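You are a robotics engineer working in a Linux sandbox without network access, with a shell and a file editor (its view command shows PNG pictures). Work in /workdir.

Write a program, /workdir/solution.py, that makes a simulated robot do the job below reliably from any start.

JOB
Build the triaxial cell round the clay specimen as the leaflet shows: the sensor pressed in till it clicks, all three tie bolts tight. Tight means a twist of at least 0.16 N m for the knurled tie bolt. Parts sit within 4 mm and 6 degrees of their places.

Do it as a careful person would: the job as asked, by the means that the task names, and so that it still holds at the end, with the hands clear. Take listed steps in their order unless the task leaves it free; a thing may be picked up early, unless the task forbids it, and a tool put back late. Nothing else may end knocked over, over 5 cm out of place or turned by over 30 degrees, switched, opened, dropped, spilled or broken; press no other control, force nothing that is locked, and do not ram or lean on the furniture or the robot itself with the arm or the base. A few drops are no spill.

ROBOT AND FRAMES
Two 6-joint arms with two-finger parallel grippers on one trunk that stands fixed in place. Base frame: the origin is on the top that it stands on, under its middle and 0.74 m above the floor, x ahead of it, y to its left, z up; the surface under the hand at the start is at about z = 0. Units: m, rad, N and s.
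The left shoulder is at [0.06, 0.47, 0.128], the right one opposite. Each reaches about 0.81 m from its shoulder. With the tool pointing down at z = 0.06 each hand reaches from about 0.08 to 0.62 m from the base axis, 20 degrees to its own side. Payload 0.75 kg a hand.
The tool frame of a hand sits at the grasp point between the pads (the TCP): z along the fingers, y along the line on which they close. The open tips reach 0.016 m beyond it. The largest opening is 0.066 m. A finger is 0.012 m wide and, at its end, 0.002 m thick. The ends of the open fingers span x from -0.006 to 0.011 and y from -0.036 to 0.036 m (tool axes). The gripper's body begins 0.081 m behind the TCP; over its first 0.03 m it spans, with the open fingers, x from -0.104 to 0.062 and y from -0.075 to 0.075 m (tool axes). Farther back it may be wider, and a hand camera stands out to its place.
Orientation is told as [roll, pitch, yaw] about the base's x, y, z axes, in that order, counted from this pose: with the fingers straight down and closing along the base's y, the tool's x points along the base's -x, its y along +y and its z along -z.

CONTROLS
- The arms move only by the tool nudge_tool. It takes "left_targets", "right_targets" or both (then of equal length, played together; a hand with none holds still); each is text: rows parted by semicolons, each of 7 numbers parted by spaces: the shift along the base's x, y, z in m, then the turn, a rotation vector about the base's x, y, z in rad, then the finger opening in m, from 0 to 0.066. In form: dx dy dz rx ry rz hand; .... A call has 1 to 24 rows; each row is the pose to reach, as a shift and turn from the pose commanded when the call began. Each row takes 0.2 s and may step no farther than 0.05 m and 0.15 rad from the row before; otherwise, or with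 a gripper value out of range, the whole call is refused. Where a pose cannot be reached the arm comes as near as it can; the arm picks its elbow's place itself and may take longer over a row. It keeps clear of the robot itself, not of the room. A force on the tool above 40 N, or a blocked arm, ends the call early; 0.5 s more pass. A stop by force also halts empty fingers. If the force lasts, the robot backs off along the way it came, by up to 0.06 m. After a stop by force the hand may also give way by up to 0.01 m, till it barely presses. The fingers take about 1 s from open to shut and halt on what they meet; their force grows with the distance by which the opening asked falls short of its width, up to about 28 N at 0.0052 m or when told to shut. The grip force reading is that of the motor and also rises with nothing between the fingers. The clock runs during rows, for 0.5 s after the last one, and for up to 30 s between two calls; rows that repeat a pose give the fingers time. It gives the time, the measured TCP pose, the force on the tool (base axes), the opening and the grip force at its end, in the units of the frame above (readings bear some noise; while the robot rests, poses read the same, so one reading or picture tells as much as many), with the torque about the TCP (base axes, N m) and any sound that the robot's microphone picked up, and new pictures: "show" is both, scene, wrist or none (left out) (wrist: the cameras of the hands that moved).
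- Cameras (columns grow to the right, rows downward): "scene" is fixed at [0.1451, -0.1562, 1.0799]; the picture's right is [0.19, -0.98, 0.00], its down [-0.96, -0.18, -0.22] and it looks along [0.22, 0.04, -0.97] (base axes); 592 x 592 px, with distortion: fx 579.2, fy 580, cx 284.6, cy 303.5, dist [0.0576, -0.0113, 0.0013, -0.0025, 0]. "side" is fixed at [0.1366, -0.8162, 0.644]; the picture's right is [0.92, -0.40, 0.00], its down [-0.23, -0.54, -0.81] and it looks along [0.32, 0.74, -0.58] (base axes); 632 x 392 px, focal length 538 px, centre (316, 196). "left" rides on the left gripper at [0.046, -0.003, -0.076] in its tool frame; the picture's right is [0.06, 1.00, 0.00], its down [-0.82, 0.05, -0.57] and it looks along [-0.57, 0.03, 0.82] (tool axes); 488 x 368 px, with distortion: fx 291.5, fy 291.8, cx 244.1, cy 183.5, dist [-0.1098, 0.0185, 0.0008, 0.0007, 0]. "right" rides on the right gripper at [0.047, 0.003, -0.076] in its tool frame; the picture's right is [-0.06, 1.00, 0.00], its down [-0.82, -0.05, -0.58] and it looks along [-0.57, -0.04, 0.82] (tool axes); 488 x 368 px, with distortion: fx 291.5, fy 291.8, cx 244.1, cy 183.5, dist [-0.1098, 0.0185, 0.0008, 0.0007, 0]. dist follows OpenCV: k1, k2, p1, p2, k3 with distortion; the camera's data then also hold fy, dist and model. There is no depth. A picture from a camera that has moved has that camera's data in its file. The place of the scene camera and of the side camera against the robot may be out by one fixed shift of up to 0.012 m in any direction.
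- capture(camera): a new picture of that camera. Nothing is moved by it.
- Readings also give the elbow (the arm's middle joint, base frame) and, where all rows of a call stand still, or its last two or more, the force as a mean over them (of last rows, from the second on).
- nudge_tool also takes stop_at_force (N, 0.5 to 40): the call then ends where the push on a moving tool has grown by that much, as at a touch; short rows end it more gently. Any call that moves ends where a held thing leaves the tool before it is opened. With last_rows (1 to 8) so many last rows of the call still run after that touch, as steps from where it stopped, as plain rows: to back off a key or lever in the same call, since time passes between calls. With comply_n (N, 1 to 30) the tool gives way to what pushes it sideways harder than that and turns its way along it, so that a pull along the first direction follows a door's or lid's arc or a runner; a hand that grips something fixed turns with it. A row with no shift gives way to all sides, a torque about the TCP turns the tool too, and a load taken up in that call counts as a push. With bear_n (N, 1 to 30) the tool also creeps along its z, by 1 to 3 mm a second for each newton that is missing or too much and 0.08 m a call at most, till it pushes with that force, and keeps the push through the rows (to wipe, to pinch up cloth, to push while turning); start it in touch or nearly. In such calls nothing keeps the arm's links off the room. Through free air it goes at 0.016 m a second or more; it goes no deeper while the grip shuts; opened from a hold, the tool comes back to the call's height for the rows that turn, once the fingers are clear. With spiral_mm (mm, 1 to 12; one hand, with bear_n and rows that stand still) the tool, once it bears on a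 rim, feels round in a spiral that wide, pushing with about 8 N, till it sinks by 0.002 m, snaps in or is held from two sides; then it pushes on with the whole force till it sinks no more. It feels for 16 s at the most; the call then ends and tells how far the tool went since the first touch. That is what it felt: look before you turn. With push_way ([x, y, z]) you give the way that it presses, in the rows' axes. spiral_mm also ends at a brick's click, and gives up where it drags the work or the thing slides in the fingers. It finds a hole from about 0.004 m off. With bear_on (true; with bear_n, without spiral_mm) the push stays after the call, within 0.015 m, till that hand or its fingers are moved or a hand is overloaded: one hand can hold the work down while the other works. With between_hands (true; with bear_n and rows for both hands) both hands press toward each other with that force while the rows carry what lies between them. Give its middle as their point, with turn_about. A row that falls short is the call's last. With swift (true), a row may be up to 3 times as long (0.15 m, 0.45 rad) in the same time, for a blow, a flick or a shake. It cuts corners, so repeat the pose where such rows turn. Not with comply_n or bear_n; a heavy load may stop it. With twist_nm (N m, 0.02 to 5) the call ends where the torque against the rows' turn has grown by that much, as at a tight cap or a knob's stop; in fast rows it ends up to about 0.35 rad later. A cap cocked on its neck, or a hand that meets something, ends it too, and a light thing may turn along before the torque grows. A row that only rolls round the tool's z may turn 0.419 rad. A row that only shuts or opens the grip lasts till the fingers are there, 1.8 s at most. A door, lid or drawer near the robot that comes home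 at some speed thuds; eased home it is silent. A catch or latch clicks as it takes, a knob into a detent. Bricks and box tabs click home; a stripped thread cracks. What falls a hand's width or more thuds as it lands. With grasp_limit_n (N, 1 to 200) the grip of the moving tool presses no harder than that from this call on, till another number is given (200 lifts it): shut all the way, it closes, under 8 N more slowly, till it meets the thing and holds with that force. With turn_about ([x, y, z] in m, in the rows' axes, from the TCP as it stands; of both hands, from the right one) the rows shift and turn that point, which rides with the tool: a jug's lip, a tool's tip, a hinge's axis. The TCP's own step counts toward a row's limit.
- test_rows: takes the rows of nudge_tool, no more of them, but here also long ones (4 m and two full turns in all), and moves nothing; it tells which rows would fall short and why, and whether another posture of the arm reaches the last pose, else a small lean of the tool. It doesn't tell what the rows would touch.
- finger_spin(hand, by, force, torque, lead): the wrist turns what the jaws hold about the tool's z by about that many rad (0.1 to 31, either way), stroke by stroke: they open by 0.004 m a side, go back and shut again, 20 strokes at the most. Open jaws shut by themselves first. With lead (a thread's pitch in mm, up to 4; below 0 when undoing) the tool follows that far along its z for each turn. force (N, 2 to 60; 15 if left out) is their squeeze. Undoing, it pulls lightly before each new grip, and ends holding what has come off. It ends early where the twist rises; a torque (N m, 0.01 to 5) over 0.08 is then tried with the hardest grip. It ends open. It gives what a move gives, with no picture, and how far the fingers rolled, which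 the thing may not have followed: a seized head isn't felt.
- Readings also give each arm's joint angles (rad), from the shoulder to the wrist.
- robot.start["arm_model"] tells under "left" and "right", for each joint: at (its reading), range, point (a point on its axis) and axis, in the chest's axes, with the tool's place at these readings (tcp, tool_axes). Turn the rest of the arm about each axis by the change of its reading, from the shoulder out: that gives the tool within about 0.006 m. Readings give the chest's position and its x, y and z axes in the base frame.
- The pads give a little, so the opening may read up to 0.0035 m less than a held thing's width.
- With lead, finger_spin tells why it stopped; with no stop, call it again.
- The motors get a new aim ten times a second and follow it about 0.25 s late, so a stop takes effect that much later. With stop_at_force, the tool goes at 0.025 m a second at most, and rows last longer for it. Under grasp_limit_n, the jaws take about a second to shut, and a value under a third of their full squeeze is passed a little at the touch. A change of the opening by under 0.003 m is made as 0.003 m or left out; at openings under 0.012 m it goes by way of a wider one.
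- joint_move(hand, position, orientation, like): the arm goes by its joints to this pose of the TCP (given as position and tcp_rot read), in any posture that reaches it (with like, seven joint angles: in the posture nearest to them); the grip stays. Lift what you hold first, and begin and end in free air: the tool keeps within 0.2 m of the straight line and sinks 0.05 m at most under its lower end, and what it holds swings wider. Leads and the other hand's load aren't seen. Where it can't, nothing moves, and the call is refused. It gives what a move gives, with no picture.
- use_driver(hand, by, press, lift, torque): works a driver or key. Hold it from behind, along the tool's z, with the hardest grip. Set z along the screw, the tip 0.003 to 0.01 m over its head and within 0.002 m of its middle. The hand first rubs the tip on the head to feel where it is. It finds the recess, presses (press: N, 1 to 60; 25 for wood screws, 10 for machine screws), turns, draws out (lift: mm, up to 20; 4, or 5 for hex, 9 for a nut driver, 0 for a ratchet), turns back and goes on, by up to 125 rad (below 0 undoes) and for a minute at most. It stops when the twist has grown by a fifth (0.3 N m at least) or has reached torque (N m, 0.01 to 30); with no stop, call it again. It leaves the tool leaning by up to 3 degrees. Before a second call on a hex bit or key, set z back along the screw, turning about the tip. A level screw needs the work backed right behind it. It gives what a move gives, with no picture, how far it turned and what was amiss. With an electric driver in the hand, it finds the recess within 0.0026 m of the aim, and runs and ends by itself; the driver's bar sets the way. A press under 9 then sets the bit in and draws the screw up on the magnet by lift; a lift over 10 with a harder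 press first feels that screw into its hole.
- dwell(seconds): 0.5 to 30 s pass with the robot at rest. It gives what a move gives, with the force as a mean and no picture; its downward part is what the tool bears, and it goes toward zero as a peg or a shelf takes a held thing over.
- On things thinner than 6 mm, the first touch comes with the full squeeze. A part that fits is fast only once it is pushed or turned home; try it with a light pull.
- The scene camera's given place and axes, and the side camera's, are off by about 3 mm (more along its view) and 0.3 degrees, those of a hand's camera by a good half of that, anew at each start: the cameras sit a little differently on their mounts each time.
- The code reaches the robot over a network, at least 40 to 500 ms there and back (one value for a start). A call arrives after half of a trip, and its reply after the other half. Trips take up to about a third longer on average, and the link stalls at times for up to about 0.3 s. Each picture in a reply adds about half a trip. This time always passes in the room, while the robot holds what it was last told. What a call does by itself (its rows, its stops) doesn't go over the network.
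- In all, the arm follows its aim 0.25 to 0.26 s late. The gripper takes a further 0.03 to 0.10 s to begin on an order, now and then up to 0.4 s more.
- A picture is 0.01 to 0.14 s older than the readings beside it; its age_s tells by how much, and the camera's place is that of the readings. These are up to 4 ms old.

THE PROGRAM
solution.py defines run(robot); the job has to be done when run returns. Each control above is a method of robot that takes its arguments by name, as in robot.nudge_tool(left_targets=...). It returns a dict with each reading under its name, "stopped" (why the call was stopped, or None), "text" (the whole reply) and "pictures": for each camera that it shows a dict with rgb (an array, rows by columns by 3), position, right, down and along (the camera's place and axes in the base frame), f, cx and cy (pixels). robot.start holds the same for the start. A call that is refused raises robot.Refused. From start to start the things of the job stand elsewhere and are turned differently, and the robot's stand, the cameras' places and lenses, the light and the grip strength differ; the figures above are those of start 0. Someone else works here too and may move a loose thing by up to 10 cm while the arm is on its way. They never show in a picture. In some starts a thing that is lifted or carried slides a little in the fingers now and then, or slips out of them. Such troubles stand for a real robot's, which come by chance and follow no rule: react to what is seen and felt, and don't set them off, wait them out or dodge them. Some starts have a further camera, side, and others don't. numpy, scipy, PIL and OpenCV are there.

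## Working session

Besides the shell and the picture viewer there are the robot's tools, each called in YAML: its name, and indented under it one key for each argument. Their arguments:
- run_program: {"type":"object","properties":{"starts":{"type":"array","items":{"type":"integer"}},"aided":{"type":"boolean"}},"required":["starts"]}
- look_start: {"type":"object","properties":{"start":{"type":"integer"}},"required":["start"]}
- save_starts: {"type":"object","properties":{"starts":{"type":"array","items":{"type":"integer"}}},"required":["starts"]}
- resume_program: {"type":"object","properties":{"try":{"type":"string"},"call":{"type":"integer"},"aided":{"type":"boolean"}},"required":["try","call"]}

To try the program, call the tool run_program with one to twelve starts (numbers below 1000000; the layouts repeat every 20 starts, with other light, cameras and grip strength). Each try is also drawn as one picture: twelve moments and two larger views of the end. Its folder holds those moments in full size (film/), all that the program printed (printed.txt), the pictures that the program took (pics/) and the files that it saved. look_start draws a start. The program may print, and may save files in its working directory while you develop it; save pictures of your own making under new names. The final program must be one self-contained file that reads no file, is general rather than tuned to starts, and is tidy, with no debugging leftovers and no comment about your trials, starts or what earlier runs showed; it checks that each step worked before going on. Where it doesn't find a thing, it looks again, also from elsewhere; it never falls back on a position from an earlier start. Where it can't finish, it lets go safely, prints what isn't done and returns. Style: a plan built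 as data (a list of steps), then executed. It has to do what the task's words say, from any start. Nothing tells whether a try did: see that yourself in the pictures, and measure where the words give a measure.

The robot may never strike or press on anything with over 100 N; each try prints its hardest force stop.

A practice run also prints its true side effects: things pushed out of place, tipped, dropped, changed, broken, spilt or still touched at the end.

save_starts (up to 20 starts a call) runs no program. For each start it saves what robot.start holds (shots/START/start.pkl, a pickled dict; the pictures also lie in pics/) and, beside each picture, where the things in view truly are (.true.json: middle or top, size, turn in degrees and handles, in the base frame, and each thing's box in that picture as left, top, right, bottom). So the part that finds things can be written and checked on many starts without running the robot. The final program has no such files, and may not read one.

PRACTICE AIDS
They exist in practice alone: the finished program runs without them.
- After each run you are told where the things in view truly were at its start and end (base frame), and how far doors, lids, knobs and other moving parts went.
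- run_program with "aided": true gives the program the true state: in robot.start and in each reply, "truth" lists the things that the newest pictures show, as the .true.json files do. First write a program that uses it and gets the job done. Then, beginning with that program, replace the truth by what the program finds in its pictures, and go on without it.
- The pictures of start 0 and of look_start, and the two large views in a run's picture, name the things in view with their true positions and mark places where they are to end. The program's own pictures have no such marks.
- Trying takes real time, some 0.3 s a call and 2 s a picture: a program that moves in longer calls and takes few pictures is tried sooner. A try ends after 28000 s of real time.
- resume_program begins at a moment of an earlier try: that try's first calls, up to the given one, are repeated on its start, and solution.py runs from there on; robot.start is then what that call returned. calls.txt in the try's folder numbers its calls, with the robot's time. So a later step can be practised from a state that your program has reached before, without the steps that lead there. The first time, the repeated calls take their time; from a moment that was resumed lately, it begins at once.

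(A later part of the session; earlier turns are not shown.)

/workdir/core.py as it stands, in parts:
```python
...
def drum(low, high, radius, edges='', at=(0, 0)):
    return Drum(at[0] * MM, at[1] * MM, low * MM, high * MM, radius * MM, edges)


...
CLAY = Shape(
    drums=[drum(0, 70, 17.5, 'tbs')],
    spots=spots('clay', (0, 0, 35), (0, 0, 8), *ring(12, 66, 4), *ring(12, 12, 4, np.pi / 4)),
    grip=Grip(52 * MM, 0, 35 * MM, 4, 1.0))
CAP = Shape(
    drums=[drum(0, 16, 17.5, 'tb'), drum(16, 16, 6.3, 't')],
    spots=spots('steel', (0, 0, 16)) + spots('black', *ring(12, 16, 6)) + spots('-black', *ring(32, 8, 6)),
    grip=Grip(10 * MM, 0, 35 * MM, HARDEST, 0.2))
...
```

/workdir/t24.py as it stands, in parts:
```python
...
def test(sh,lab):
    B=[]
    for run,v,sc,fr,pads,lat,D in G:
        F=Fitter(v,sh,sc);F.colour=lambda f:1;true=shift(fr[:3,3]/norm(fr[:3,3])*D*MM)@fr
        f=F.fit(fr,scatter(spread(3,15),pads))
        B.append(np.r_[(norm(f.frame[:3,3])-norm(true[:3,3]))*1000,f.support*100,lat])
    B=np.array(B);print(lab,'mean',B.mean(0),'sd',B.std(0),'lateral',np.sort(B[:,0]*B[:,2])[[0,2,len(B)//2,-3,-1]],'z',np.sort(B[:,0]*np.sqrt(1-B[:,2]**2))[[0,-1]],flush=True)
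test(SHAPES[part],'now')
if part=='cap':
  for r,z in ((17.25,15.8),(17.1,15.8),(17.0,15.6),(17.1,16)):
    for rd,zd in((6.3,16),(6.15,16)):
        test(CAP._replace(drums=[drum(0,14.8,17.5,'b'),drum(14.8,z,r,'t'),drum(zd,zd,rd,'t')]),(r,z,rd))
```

```bash
cd /workdir && python3 - <<'E'
s=open('t24.py').read()
s=s[:s.index("if part=='cap'")]+'''if part=='cap':
  for r,z in ((17.5,15.6),(17.5,15.2),(17.3,15.4),(17.3,15.7)):
    for rd,zd in((6.3,16),(6.5,16),(6.3,16.4)):
        test(CAP._replace(drums=[drum(0,14.8,17.5,'b'),drum(14.8,z,r,'t'),drum(zd,zd,rd,'t')]),(r,z,rd,zd))
if part=='clay':
  for r0,r,z in ((17.5,17.3,70),(17.5,17.1,70),(17.5,17.3,69.7),(17.3,17.3,70),(17.5,17.5,69.5),(17.5,17.1,69.7)):
        test(CLAY._replace(drums=[drum(0,69,r0,'bs'),drum(69,z,r,'t')]),(r0,r,z))
'''
open('t24.py','w').write(s)
E
python3 t24.py cap | tail -n +2 & python3 t24.py clay | tail -n +2 > v/o.txt 2>&1; wait; cat v/o.txt
```

```text
now mean [ 1.8 94.8  0.6] sd [1.1 4.8 0.3] lateral [-0.1  0.   1.4  2.1  2.7] z [-0.7  2.7]
(17.5, 15.6, 6.3, 16) mean [ 0.8 91.7  0.6] sd [1.1 5.7 0.3] lateral [-0.3 -0.1  0.8  1.5  2. ] z [-2.3  1.6]
(17.5, 15.6, 6.5, 16) mean [ 0.2 86.7  0.6] sd [ 1.3 12.9  0.3] lateral [-0.4 -0.3  0.3  1.1  1.6] z [-3.   1.3]
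(17.5, 15.6, 6.3, 16.4) mean [ 0.9 82.1  0.6] sd [1.4 7.7 0.3] lateral [-0.3 -0.2  0.7  2.   2.6] z [-2.6  2.2]
(17.5, 15.2, 6.3, 16) mean [ 0.4 83.5  0.6] sd [1.3 5.6 0.3] lateral [-0.4 -0.2  0.6  1.2  1.7] z [-3.   1.5]
(17.5, 15.2, 6.5, 16) mean [-0.4 77.7  0.6] sd [ 1.4 12.4  0.3] lateral [-0.8 -0.4  0.2  0.7  1. ] z [-4.3  0.9]
(17.5, 15.2, 6.3, 16.4) mean [ 0.3 83.   0.6] sd [ 1.8 10.3  0.3] lateral [-2.5 -0.7  0.5  1.8  2.2] z [-3.9  1.9]
(17.3, 15.4, 6.3, 16) mean [ 0.1 88.4  0.6] sd [1.5 5.9 0.3] lateral [-0.6 -0.3  0.3  1.2  1.5] z [-3.6  1.2]
(17.3, 15.4, 6.5, 16) mean [-0.5 79.9  0.6] sd [ 1.7 11.2  0.3] lateral [-1.1 -0.5  0.   0.9  1.3] z [-4.6  0.9]
(17.3, 15.4, 6.3, 16.4) mean [-0.1 76.7  0.6] sd [1.6 8.9 0.3] lateral [-1.2 -0.4  0.2  1.   1.8] z [-4.   1.3]
(17.3, 15.7, 6.3, 16) mean [ 0.7 93.8  0.6] sd [1.6 5.7 0.3] lateral [-0.4 -0.3  0.8  1.6  2.2] z [-3.4  1.6]
(17.3, 15.7, 6.5, 16) mean [ 0.1 88.3  0.6] sd [ 1.6 16.   0.3] lateral [-0.5 -0.4  0.4  1.1  1.8] z [-4.2  1.3]
(17.3, 15.7, 6.3, 16.4) mean [ 0.8 81.8  0.6] sd [1.7 9.1 0.3] lateral [-0.4 -0.3  0.9  1.8  2.6] z [-3.3  1.8]
now mean [ 1.5 98.3  0.6] sd [0.9 2.2 0.1] lateral [-0.1  0.2  0.8  1.1  1.3] z [-0.1  2.8]
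(17.5, 17.3, 70) mean [ 1.1 98.5  0.6] sd [0.7 2.2 0.1] lateral [-0.1  0.2  0.7  0.9  1. ] z [-0.1  2.1]
(17.5, 17.1, 70) mean [ 0.8 98.4  0.6] sd [0.5 2.2 0.1] lateral [-0.1  0.1  0.4  0.6  0.8] z [-0.1  1.4]
(17.5, 17.3, 69.7) mean [ 0.6 98.5  0.6] sd [0.7 2.1 0.1] lateral [-0.4 -0.1  0.4  0.7  0.8] z [-0.3  1.7]
(17.3, 17.3, 70) mean [ 1.3 98.4  0.6] sd [0.9 2.1 0.1] lateral [-0.5  0.2  0.8  1.   1.2] z [-0.5  2.5]
(17.5, 17.5, 69.5) mean [ 0.6 98.4  0.6] sd [0.9 2.4 0.1] lateral [-0.6 -0.3  0.4  0.8  0.9] z [-0.5  2. ]
(17.5, 17.1, 69.7) mean [ 0.3 98.5  0.6] sd [0.5 2.1 0.1] lateral [-0.4 -0.2  0.2  0.4  0.5] z [-0.3  1. ]
```

```bash
cd /workdir; ls; wc -l src/*.py; cat build.py; cat mk
```

```text
arm.pkl
ba.pkl
ba.py
build.py
core.py
dev.txt
dk
dl
dv.py
ed1.py
ed2.py
ed3.py
ed4.py
ed5.py
ed6.py
ed7.py
fit_fric.py
fit_q.py
kin.py
mk
mont.py
old
pics
plot.py
rp.py
runs
shapefit.py
shots
sim.py
solution.py
src
start0
sub.py
t.py
t10.py
t11.py
t12.py
t13.py
t14.py
t15.py
t16.py
t17.py
t18.py
t19.py
t2.py
t20.py
t21.py
t22.py
t23.py
t24.py
t25.py
t3.py
t4.py
t5.py
t6.py
t7.py
t8.py
t9.py
t_b.py
t_e.py
t_f.py
t_fric.py
t_h.py
t_hand.py
t_k.py
t_k2.py
t_k3.py
t_m.py
t_p.py
t_r.py
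t_s.py
t_s2.py
t_tr.py
t_x.py
tails
truth.py
v
vis0.py
   168 src/a_geometry.py
   197 src/b_shapes.py
   252 src/c_view.py
   150 src/d_world.py
   225 src/e_eyes.py
   244 src/f_planner.py
   174 src/g_arms.py
   545 src/h_job.py
  1955 total
"""build.py [dev-tail.py]: joins src/* into solution.py"""
import sys,glob
src=''.join(open(f).read() for f in sorted(glob.glob('/workdir/src/[a-z]_*.py')))
open('/workdir/core.py','w').write(src)
for f in sys.argv[1:]: src+='\n\n'+open(f).read()
open('/workdir/solution.py','w').write(src)
compile(src,'solution.py','exec')
#!/bin/bash
# ./mk "dict(...)" [tail]
echo "CFG = ${1:-dict()}" > tails/cfg.py; python3 build.py tails/log.py tails/cfg.py tails/dev.py $2
```

```bash
cd /workdir; cat src/h_job.py
```

```text
# ---------------------------------------------------------------- the plan

# The seat is given in the frame of what the part is on; the approach lists the offsets through which it comes in.
Step = namedtuple('Step', 'work part on seat approach')


def plan():
    """The steps of the leaflet. All three bolts are started before the first is made tight."""
    def step(work, part, seat, approach=(), on='base'):
        return Step(work, part, on, shift(seat * MM), np.reshape(approach, (-1, 3)) * MM)

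    bolts = [(f'bolt {k + 1}', insert, level(bearing(insert))) for k, insert in enumerate(INSERTS)]
    return [step('press in', 'sensor', PORT + 18 * Z, [26 * Z, 17 * Z]),
            step('stack', 'stone 1', PEDESTAL_TOP * Z, [18 * Z, 8 * Z]),
            step('stack', 'clay', 50 * Z, [18 * Z, 8 * Z]),
            step('stack', 'stone 2', 120 * Z, [18 * Z, 8 * Z]),
            step('stack', 'cap', 128 * Z, [18 * Z, 8 * Z]),
            step('fit', 'tube', GASKET_TOP * Z, [134 * Z, 60 * Z, 13 * Z]),
            step('fit', 'head', 150 * Z, [22 * Z, 13 * Z]),
            *[step('start', bolt, insert - 4 * Z, [out * outward + 11 * Z for out in (24, 17, 8, 0)])
              for bolt, insert, outward in bolts],
            *[step('tighten', bolt, insert - 10 * Z) for bolt, insert, _ in bolts],
            step('fit', 'ram', -6 * Z, [60 * Z, 49 * Z], on='head')]


# ---------------------------------------------------------------- getting about and searching

# Where each hand looks at first: the point (mirrored for the right hand), the heading and the tilt in degrees.
SWEEP = [('base', 0, 10), ('base', 50, -10), ('base', -50, 0), ((0.48, 0.12), 0, 0), ((0.52, 0.38), 20, 0),
         ((0.28, 0.42), 80, -15), ((0.16, 0.24), -70, -15), ((0.15, 0.05), -20, -10)]
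SURVEY_HEIGHT = 0.23


class Rover:
    """Takes the arms about the table, and keeps track of where the parts are."""

    def __init__(self, robot):
        self.world = World(robot.start)
        self.arms, self.planner = Arms(robot, self.world), Planner(self.world)
        self.eyes = Eyes(self.world, self.arms)

    def travel(self, hand, route):
        stopped = self.arms.drive(hand, route)
        if stopped:
            raise Trouble(f'the {hand} arm was stopped on its way: {stopped}')

    def park(self, hand):
        goal = from_polar(hand, [0.6 * np.sign(SHOULDER[hand][1]), 0.24, 0.3, 0, 0, 0])
        if gap(self.world.tool(hand), goal)[0] > 0.02:
            self.go(hand, goal, may_park=False)

    def go(self, hand, goal, may_park=True):
        """Goes to a frame by a clear way. If there is none the other arm leaves, and a narrower way will do."""
        try:
            route = self.planner.route(hand, goal)
        except Trouble:
            if may_park:
                self.park(OTHER[hand])
                return self.go(hand, goal, may_park=False)
            route = self.planner.route(hand, goal, 0.4 * WAY_MARGIN)
        self.travel(hand, route)

    def make_room(self, hand, tools):
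        """Sends the other arm away if this one would come near it at these frames."""
        (centres, radii), (others, sizes) = self.planner.balls(hand, tools), self.planner.balls(OTHER[hand])
        if (cdist(centres, others) - radii[:, None] - sizes).min() < ARM_MARGIN + WAY_MARGIN:
            self.park(OTHER[hand])

    def lend_eye(self, hand, target, tools):
        """Has the other hand watch a point from the side, clear of this arm's frames. Gives the cameras to use."""
        helper, planner = OTHER[hand], self.planner
        busy = planner.balls(hand, np.vstack([tools, self.world.tool(hand)[None]]))
        options = planner.viewpoints(helper, target, (0.15, 0.19, 0.24, 0.3, 0.37))
        sights = (options @ self.world.value[helper, 'lens'])[:, :3, 3] - target
        own = (tools[-1] @ self.world.value[hand, 'lens'])[:3, 3] - target
        alike = (sights @ own / norm(sights, axis=1) / norm(own)) ** 2
        rays = target + np.linspace(0.2, 1, 9)[:, None, None] * sights
        room = (cdist(rays.reshape(-1, 3), busy[0]) - busy[1]).min(1).reshape(9, len(sights))
        screened = (room.min(0) < 12 * MM) + 0.7 * (self.world.solids().distance(rays).min(0) < 5 * MM)
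        far_from_now = joint_length(self.world.angles_for(helper, options) - self.world.angles[helper])
        costs = (5 * norm(sights, axis=1) + 1.5 * alike + 2 * screened + 0.7 * far_from_now
                 + 1.5 * np.abs(sights[:, 2] / norm(sights, axis=1) - 0.5))
        with suppress(Trouble):
            self.travel(helper, planner.route(helper, planner.first_clear(helper, options, costs, busy)))
            return [hand, helper]
        self.make_room(hand, tools)
        return [hand]

    def look_at(self, hand, target, heading, tilt, distances=(0.3, 0.36, 0.42)):
        """A picture of a point from high up, as nearly with that heading and tilt as can be; None if out of reach."""
        tools = self.planner.viewpoints(hand, target, distances, SURVEY_HEIGHT)
        _, _, height, headings, tilts, _ = to_polar(hand, tools).T
        costs = np.abs(headings - np.radians(heading)) + 2 * np.abs(tilts - np.radians(tilt)) + 4 * height
        with suppress(Trouble):
            self.go(hand, self.planner.first_clear(hand, tools, costs, None))
            return self.eyes.look(hand)

    def find(self, name, views, ways, hints=()):
        """Finds a part in pictures; with the rack come the bolts that stand in it."""
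        if self.eyes.find(name, views, ways, hints) and name == 'rack':
            for k, socket in enumerate(BOLT_SOCKETS):
                pose = self.world.pose('rack') @ shift(np.r_[socket, RACK_TOP] * MM)
                self.world.add(f'bolt {k + 1}', BOLT, pose, spread([4, 4, 0.3], [5, 5, 0]))
                for view in self.eyes.recall(views):
                    self.eyes.track(view, f'bolt {k + 1}')

    def search(self, name, views, ways, hints=()):
        """Looks for a part from one place after another, first round the hints, till a close look bears a find out."""
        places = list(table_grid(0.2, (0.13, -0.45), (0.6, 0.4)))
        if hints:
            near = hints[0][:3, 3] * (X + Y)
            places = [near, near] + sorted(places, key=lambda place: norm(place - near))
        for attempt, place in enumerate(places):
            if name not in self.world.shape:
                self.find(name, views, ways, hints if attempt < 4 else ())
            found = name in self.world.shape
            place = carry(self.world.pose(name), SHAPES[name].spots[0].point)[0] if found else place
            hand = min(HANDS, key=lambda hand: norm(place - SHOULDER[hand]))
            view = self.look_at(hand, place, (0, 60, -60)[attempt % 3], -10, (0.24, 0.3, 0.36))
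            if view:
                views.append(view)
                if found and self.eyes.evidence(view, name, self.world.pose(name))[0] > 0.05:
                    return
            self.world.forget(name)
        raise Trouble(f'the {name} is nowhere to be seen')

    def survey(self):
        """Finds all parts, and learns the errors of both arms from what their cameras show."""
        world = self.world
        for hand in HANDS:
            self.arms.anchor(hand)
            self.park(hand)
        views = [self.eyes.view('scene')]
        wanted = ['leaflet'] + [name for name in SHAPES if name != 'leaflet' and SHAPES[name] is not BOLT]
        for name in wanted:
            if name not in FAINT:
                self.find(name, views, [name == 'sensor'])
        if 'base' not in world.shape:
            self.search('base', views, [False])
        for hand in HANDS:
            side = np.sign(SHOULDER[hand][1])
            for point, heading, tilt in SWEEP:
                target = world.pose('base')[:3, 3] if point == 'base' else np.array([point[0], side * point[1], 0.02])
                views += filter(None, [self.look_at(hand, target, side * heading, tilt)])
        for name in wanted:
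            if name not in world.shape:
                self.find(name, views, [name == 'sensor'])
        for name in wanted[1:]:
            votes = [self.eyes.evidence(view, name, world.pose(name))[0]
                     for view in self.eyes.recall(views) if name in world.shape]
            if sum(votes) < 0.8 and not (name == 'rack' and votes):
                self.search(name, views, [name == 'sensor'])

    def find_again(self, name, hints=()):
        """For a part that is not where it was thought to be."""
        hints = [self.world.pose(name), *hints]
        self.world.forget(name)
        ways = [False, True] if name.split()[0] in LONG_PARTS else [False]
        self.search(name, [self.eyes.look('scene')], ways, hints)

    def check_table(self):
        """Finds those loose parts again that have gone missing from the pictures."""
        self.eyes.look('scene')
        for name in SHAPES:
            loose = name not in SCENERY and not self.world.holder[name]
            if loose and (name not in self.world.shape or self.eyes.missed[name] > 2):
                self.find_again(name)


# ---------------------------------------------------------------- the job

ATTEMPTS = 6
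# How far past its seat a part is aimed, and how far aside and above it may then seem to be. A seat that centres the
# part allows more; a part of the stack is only just set down, so as not to drag those below it.
Landing = namedtuple('Landing', 'beyond aside proud')
LANDINGS = {work: Landing(*np.array(millimetres) * MM) for work, millimetres in {
    'stack': (-0.5, 1.3, 1.7), 'fit': (1.5, 5, 1.2), 'press in': (1.5, 3.5, 4), 'start': (1.5, 5, 1.5),
    'put down': (1.5, 5, 2)}.items()}
TABLE_APPROACH = np.outer([LIFT, LIFT - 4 * MM], Z)
THREAD_LEAD = 1 * MM / (2 * np.pi)
FREE_TURN, FULL_TURN, MOST_TURN = 34, 40, 62       # rad; a started bolt has about six turns to go
SHORT_STROKE, PROOF_TURN = 1.3, 3.6


class Job(Rover):
    """Carries the steps out. Seats are passed on as functions, since each picture refines them."""

    def __init__(self, robot):
        super().__init__(robot)
        self.busy, self.width = None, 0        # the hand that is round a part, and the part's width there
        self.origin = {}                       # where each part was taken from
        self.fast = set()                      # the parts that no longer come out of their seats
        self.turned = Counter()                # how far each bolt has been turned
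        self.works = {'stack': self.stand, 'fit': self.stand, 'press in': self.press_in,
                      'start': self.start, 'tighten': self.tighten}

    # ---- taking and letting go

    def holds(self):
        return abs(self.world.opening[self.busy] - self.width) < 4 * MM

    def see(self, name, cameras):
        """Looks with these cameras; says whether one of them shows the part."""
        return any([self.eyes.look(camera).seen[name] for camera in cameras])

    def see_held(self, name, cameras, moved=CREEP):
        """Measures how a part sits in the hand."""
        if not self.holds():
            raise Trouble(f'the {name} has left the hand')
        self.world.loosen(name, moved, self.world.pads(name))
        self.see(name, cameras)

    def is_fast(self, name):
        """Whether a held part is fast in its seat: the sensor once it has clicked, a bolt if it stays at a light pull."""
        world, arms, hand = self.world, self.arms, self.busy
        if SHAPES[name] is SENSOR and ('snap' in arms.heard or 'click' in arms.heard):
            self.fast.add(name)
        if SHAPES[name] is BOLT:
            before = world.tool(hand)
            arms.line(hand, shift(7 * MM * Z) @ before, 0.003, free=False)
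            if self.holds() and (world.tool(hand) - before)[2, 3] < 3.5 * MM:
                self.fast.add(name)
                arms.line(hand, before, 0.003, free=False)
        return name in self.fast

    def reach_for(self, name, choice):
        """Brings the open fingers round a part, looking on the way."""
        world, arms, hand, shape = self.world, self.arms, choice.hand, SHAPES[name]
        above_part = axis_ends(shape)[1, 2] - shape.grip.height + 14 * MM

        def backed_off(distance):
            return world.pose(name) @ choice.grasp @ shift(-distance * Z)

        self.make_room(hand, np.array([backed_off(0), backed_off(STAND_OFF), shift(LIFT * Z) @ backed_off(0)]))
        self.planner.tried[hand].append(backed_off(0))
        arms.jaws[hand] = choice.opening
        self.go(hand, backed_off(STAND_OFF))
        self.busy, self.width, expected = hand, choice.width, world.pose(name)
        for distance, then in ((STAND_OFF, above_part), (above_part, 0), (0, None)):
            if self.eyes.look(hand).seen[name] is False or gap(expected, world.pose(name))[0] > 12 * MM:
                raise Trouble(f'the {name} is not where it was')
            if distance < STAND_OFF:
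                arms.settle(hand, backed_off(distance), 1.2 * MM, free=distance > 0)
            if then is not None and arms.line(hand, backed_off(then), free=then > 0):
                raise Trouble(f'the hand was stopped on its way to the {name}')

    def shut(self, name):
        self.arms.grip(self.busy, 0, grasp_limit_n=SHAPES[name].grip.squeeze)
        if not self.holds():
            raise Trouble(f'the fingers have missed the {name}')

    def take(self, step, choice):
        name, hand = step.part, choice.hand
        self.reach_for(name, choice)
        self.shut(name)
        if name not in self.origin or not self.is_near_seat(step):
            self.origin[name] = self.world.pose(name)
        self.world.grasp(name, hand)
        if self.is_near_seat(step):
            self.back_out(step)
        else:
            self.arms.line(hand, shift(LIFT * Z) @ self.world.tool(hand), free=False)
        self.see_held(name, [hand], GIVE)

    def withdraw(self):
        """Draws the open hand back along its fingers, as far as the arm gets."""
        hand, self.busy = self.busy, None
        tools = self.world.tool(hand) @ shift(-np.linspace(0, STAND_OFF, 15)[:, None] * Z)
        self.arms.line(hand, tools[np.cumprod(self.planner.ease(hand, tools[1:]) > -0.02).sum()])
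        self.arms.jaws[hand] = WIDE_OPEN

    def let_go(self, name):
        self.arms.grip(self.busy, release_opening(SHAPES[name]))
        self.world.hand_over(name, None)
        self.world.loosen(name, spread(0.7, [12, 12, 5]))
        self.world.loosen('base', SHOVE / 3)
        self.withdraw()

    # ---- bringing a part to a seat

    def seat(self, step):
        """Where a part is to go. A bolt comes in lined up with its slot in the head plate."""
        seat = self.world.pose(step.on) @ step.seat
        if step.work == 'start':
            way = min(carry(inv(seat) @ self.world.pose('head'), SLOTS * MM), key=lambda way: norm(way[:2]))
            seat = seat @ exp6(np.r_[0 * Z, np.cross(Z, way / norm(way))])
        return seat

    def approach(self, step):
        return step.approach @ self.world.pose(step.on)[:3, :3].T

    def misses(self, name, pose):
        """How far the lower and the upper end of a part are from where a pose has them."""
        ends = axis_ends(SHAPES[name])
        return carry(self.world.pose(name), ends) - carry(pose, ends)

    def is_near_seat(self, step):
        ways = np.vstack([self.approach(step), 0 * Z])
        return norm(self.misses(step.part, self.seat(step))[0] - ways, axis=1).min() < 40 * MM

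    def tool_for(self, name, pose):
        return pose @ inv(self.world.value[name])

    def hover(self, name, seat, way, cameras, within=1.2 * MM):
        """Holds a part at an offset from its seat, correcting by what the cameras show."""
        for _ in range(3):
            ends = carry(self.world.value[name], axis_ends(SHAPES[name]))
            self.arms.settle(self.busy, self.tool_for(name, shift(way) @ seat()), within, ends)
            self.see_held(name, cameras)
            miss = stray(self.misses(name, shift(way) @ seat()))
            if miss < 1.2 * within:
                return
        if miss > 3.5 * MM:
            raise Trouble(f'the {name} cannot be held true to its seat')

    def bring(self, name, seat, approach):
        """Carries a held part through the offsets of its approach. Gives the cameras that watch it there."""
        tools = self.tool_for(name, shift(np.vstack([approach, 0 * Z])) @ seat())
        cameras = self.lend_eye(self.busy, seat()[:3, 3] + approach[0, 2] / 2.5 * Z, tools)
        above = shift(12 * MM * Z) @ tools[0]
        self.go(self.busy, above if self.planner.ease(self.busy, above) > 0.02 else tools[0])
        self.see_held(name, cameras)
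        for k, way in enumerate(approach):
            if self.eyes.missed['base'] > 2:
                raise Trouble('the base is not where it was')
            self.hover(name, seat, way, cameras, (1.2 if k else 2.5) * MM)
        return cameras

    def lower(self, name, seat, hover, cameras, work):
        """Lowers a part till it stands on its seat. If it lands beside it, it is lifted and lowered anew."""
        beyond, aside, proud = LANDINGS[work]
        for attempt in range(8):
            above = self.misses(name, seat())[:, 2].min()
            for height in [*np.arange(above - 14 * MM, 4 * MM, -14 * MM), -beyond]:
                self.arms.line(self.busy, self.tool_for(name, shift(height * Z) @ seat()), 0.005, free=False)
                if self.misses(name, seat())[:, 2].min() > height + 6 * MM:
                    break
            self.see_held(name, cameras)
            misses, eased_by = self.misses(name, seat()), 0.15 * MM * attempt
            above, twisted = misses[:, 2].min(), abs(log6(inv(seat()) @ self.world.pose(name))[5])
            centred = norm(misses[0, :2]) < aside + eased_by and twisted * BOLT_CIRCLE < 1.4 + eased_by / MM
            if centred and above < proud + 0.3 * beyond:
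                return
            if centred and above < proud + 4 * MM and beyond < 4 * MM:
                beyond = min(beyond + above - proud / 2, 5 * MM)
                continue
            if self.is_fast(name):
                return
            rise = hover[2] - self.misses(name, seat())[:, 2].min()
            self.arms.line(self.busy, shift(rise * Z) @ self.world.tool(self.busy), free=False)
            self.hover(name, seat, hover, cameras)
            beyond = LANDINGS[work].beyond
        raise Trouble(f'the {name} does not go down on its seat')

    def back_out(self, step):
        """Takes a held part back through the offsets of its approach."""
        if self.is_fast(step.part):
            self.let_go(step.part)
            raise Trouble(f'the {step.part} is already fast in its seat')
        ways = np.vstack([self.approach(step), 0 * Z])
        now = self.misses(step.part, self.seat(step))[0]
        start = self.world.tool(self.busy)
        nearest = norm(ways - now, axis=1).argmin()
        for way in ways[:min(nearest + 1, len(ways) - 1)][::-1]:
            self.arms.line(self.busy, shift(way - ways[nearest] + (ways[nearest] - now) * Z) @ start, 0.007, free=False)

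    def put_down(self, name, spot):
        """Sets a held part down away from the cell."""
        cameras = self.bring(name, lambda: spot, TABLE_APPROACH)
        self.lower(name, lambda: spot, TABLE_APPROACH[-1], cameras, 'put down')
        self.let_go(name)
        self.see(name, cameras)

    def fetch(self, step, turning=0):
        """Takes a part, by way of the table if no one grasp will do, and holds it over its seat."""
        name, planner, world = step.part, self.planner, self.world
        task = self.seat(step), self.approach(step), turning
        for stopovers in range(2 * (not world.in_hand(name))):
            endings = planner.endings(name, world.pose(name), *task)
            choice = planner.choose(name, world.pose(name), endings)
            if choice.cost < np.inf:
                self.take(step, choice)
                break
            if stopovers:
                raise Trouble(f'no hand can bring the {name} to its place')
            choice, spot = planner.stopover(name, endings)
            self.take(step, choice)
            self.put_down(name, spot)
        turned = planner.best_turn(name, *task)

        def seat():
            return self.seat(step) @ turned

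        return seat, self.bring(name, seat, task[1])

    # ---- the kinds of work

    def stand(self, step):
        name = step.part
        seat, cameras = self.fetch(step)
        self.lower(name, seat, step.approach[-1], cameras, step.work)
        self.let_go(name)
        if not self.see(name, cameras):
            raise Trouble(f'the {name} is not to be seen on its seat')
        if norm(self.misses(name, seat())[0]) > 2.7 * MM or gap(seat(), self.world.pose(name))[1] > 0.07:
            raise Trouble(f'the {name} does not sit true')
        self.world.hand_over(name, 'base')

    def press_in(self, step):
        """Presses the sensor into its port, harder each time, till it clicks."""
        name, forces = step.part, [15, 19, 23]
        if name not in self.fast:
            seat, cameras = self.fetch(step)
            self.lower(name, seat, step.approach[-1], cameras, step.work)
            while not self.is_fast(name):
                if not forces:
                    raise Trouble(f'the {name} has not clicked')
                self.arms.push(self.busy, -forces.pop(0) * Z, self.world.pose(name)[:3, 3])
                self.world.loosen('base', SHOVE)
                self.see_held(name, cameras, GIVE)
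            self.let_go(name)
            self.see(name, cameras)
        self.world.hand_over(name, 'base')

    def pin(self, step):
        """A bolt whose thread has caught stands on the axis of its insert."""
        world = self.world
        height = (inv(world.pose('base')) @ world.pose(step.part))[2, 3]
        world.add(step.part, BOLT, shift(step.seat[:3, 3] * (X + Y) + height * Z), spread([0.3, 0.3, 2], [2, 2, 0]), 'base')
        world.loosen('base', SHOVE)
        world.loosen('head', spread([0.5, 0.5, 0.1], [2, 2, 15]))

    def start(self, step):
        """Puts a bolt in and turns it till its thread has caught, which a light pull tells."""
        name, world, arms = step.part, self.world, self.arms
        if name in self.fast:
            return self.pin(step)
        seat, cameras = self.fetch(step, turning=2)
        hand = self.busy
        for _ in range(3):
            self.lower(name, seat, step.approach[-1], cameras, step.work)
            axis, grasp = seat(), inv(seat()) @ world.tool(hand)
            angle = self.planner.swing(hand, name, axis, grasp, 2.5)
            arms.circle(hand, shift(-2 * MM * Z) @ axis, grasp, -angle, free=False)
            caught = self.is_fast(name)
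            if caught:
                self.pin(step)
                arms.grip(hand, release_opening(BOLT))
            arms.circle(hand, shift(3 * MM * Z) @ axis, rigid(turn(Z, -angle)) @ grasp, angle, free=caught)
            if caught:
                self.withdraw()
                if self.see(name, cameras):
                    return
                self.fast.remove(name)
                raise Trouble(f'the {name} does not stand in its insert')
            self.see_held(name, cameras)
        raise Trouble(f'the thread of the {name} does not catch')

    def stroke(self, name, grasp, angle):
        """Grips a bolt, turns it, lets go and swings back. Gives the angle that the hand went through."""
        world, arms, hand = self.world, self.arms, self.busy
        arms.settle(hand, world.pose(name) @ grasp, 1.2 * MM)
        self.shut(name)
        axis = world.pose(name)
        arms.circle(hand, axis, grasp, -angle, free=False)
        arms.grip(hand, release_opening(BOLT))
        made = angle / 2 - wrap(bearing((inv(axis) @ world.tool(hand))[:3, 1]) - bearing(grasp[:3, 1]) + angle / 2)
        arms.circle(hand, axis, rigid(turn(Z, -made)) @ grasp, made, 0.021)
        world.loosen(name, spread([0, 0, 0.2 + 0.15 * made], 0))
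        world.loosen('base', SHOVE)
        return made

    def tighten(self, step):
        """Runs a bolt down in long strokes and ends with short ones, since long slipping would drag the base.

        It is tight once it is down and sinks no more: the fingers then slip, which takes about twice the twist asked.
        """
        name, world, history = step.part, self.world, []
        self.pin(step)
        choice, arc = self.planner.choose_for_turning(name, self.seat(step))
        tools = world.pose(name) @ rigid(turn(Z, np.linspace(-arc, 0, 10))) @ choice.grasp
        cameras = self.lend_eye(choice.hand, carry(world.pose(name), BOLT.grip.floor * Z)[0], tools)
        self.reach_for(name, choice)
        while self.turned[name] < MOST_TURN:
            angle = min(arc, max(FREE_TURN - self.turned[name], SHORT_STROKE))
            made = self.stroke(name, choice.grasp, angle)
            self.turned[name] += made
            if made < 0.15 or not self.see(name, cameras):
                raise Trouble(f'the {name} cannot be followed on its way down')
            height = self.misses(name, self.seat(step))[0, 2]
            history.append((self.turned[name], height))
            earlier = [before for turned, before in history if turned < self.turned[name] - PROOF_TURN]
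            at_rest = earlier and earlier[-1] - height < 0.4 * THREAD_LEAD * PROOF_TURN
            if at_rest and self.turned[name] > FULL_TURN and height < 4 * MM:
                return self.withdraw()
        raise Trouble(f'the {name} does not get tight')

    # ---- trying again

    def recover(self, step, put_back):
        """After trouble, gets the hand clear. A part that is still held is backed out, and put back if asked."""
        name, world, hand = step.part, self.world, self.busy
        if world.in_hand(name) and self.holds():
            if self.is_near_seat(step):
                self.back_out(step)
            if put_back:
                self.put_down(name, self.origin[name])
            return
        if world.in_hand(name):
            world.hand_over(name, None)
        if hand:
            self.arms.grip(hand, release_opening(SHAPES[name]))
            self.withdraw()
        if step.work != 'tighten':
            self.find_again(name, [self.origin.get(name, world.pose(name)), self.seat(step)])

    def carry_out(self, step):
        """Says whether the step could be done. If not, the hands end empty."""
        for attempt in range(ATTEMPTS):
            try:
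                if attempt:
                    self.recover(step, put_back=attempt % 2 == 0)
                self.check_table()
                self.works[step.work](step)
                return True
            except Trouble as trouble:
                print(f'{step.work} {step.part}: {trouble}')
        with suppress(Trouble):
            self.recover(step, put_back=True)
        return False


def run(robot):
    job, steps = Job(robot), plan()
    try:
        job.survey()
        while steps and job.carry_out(steps[0]):
            steps.pop(0)
        for hand in HANDS:
            job.park(hand)
    except Trouble as trouble:
        print(trouble)
    print('Not done: ' + ', '.join(f'{step.work} {step.part}' for step in steps) if steps else 'The cell is built.')
```

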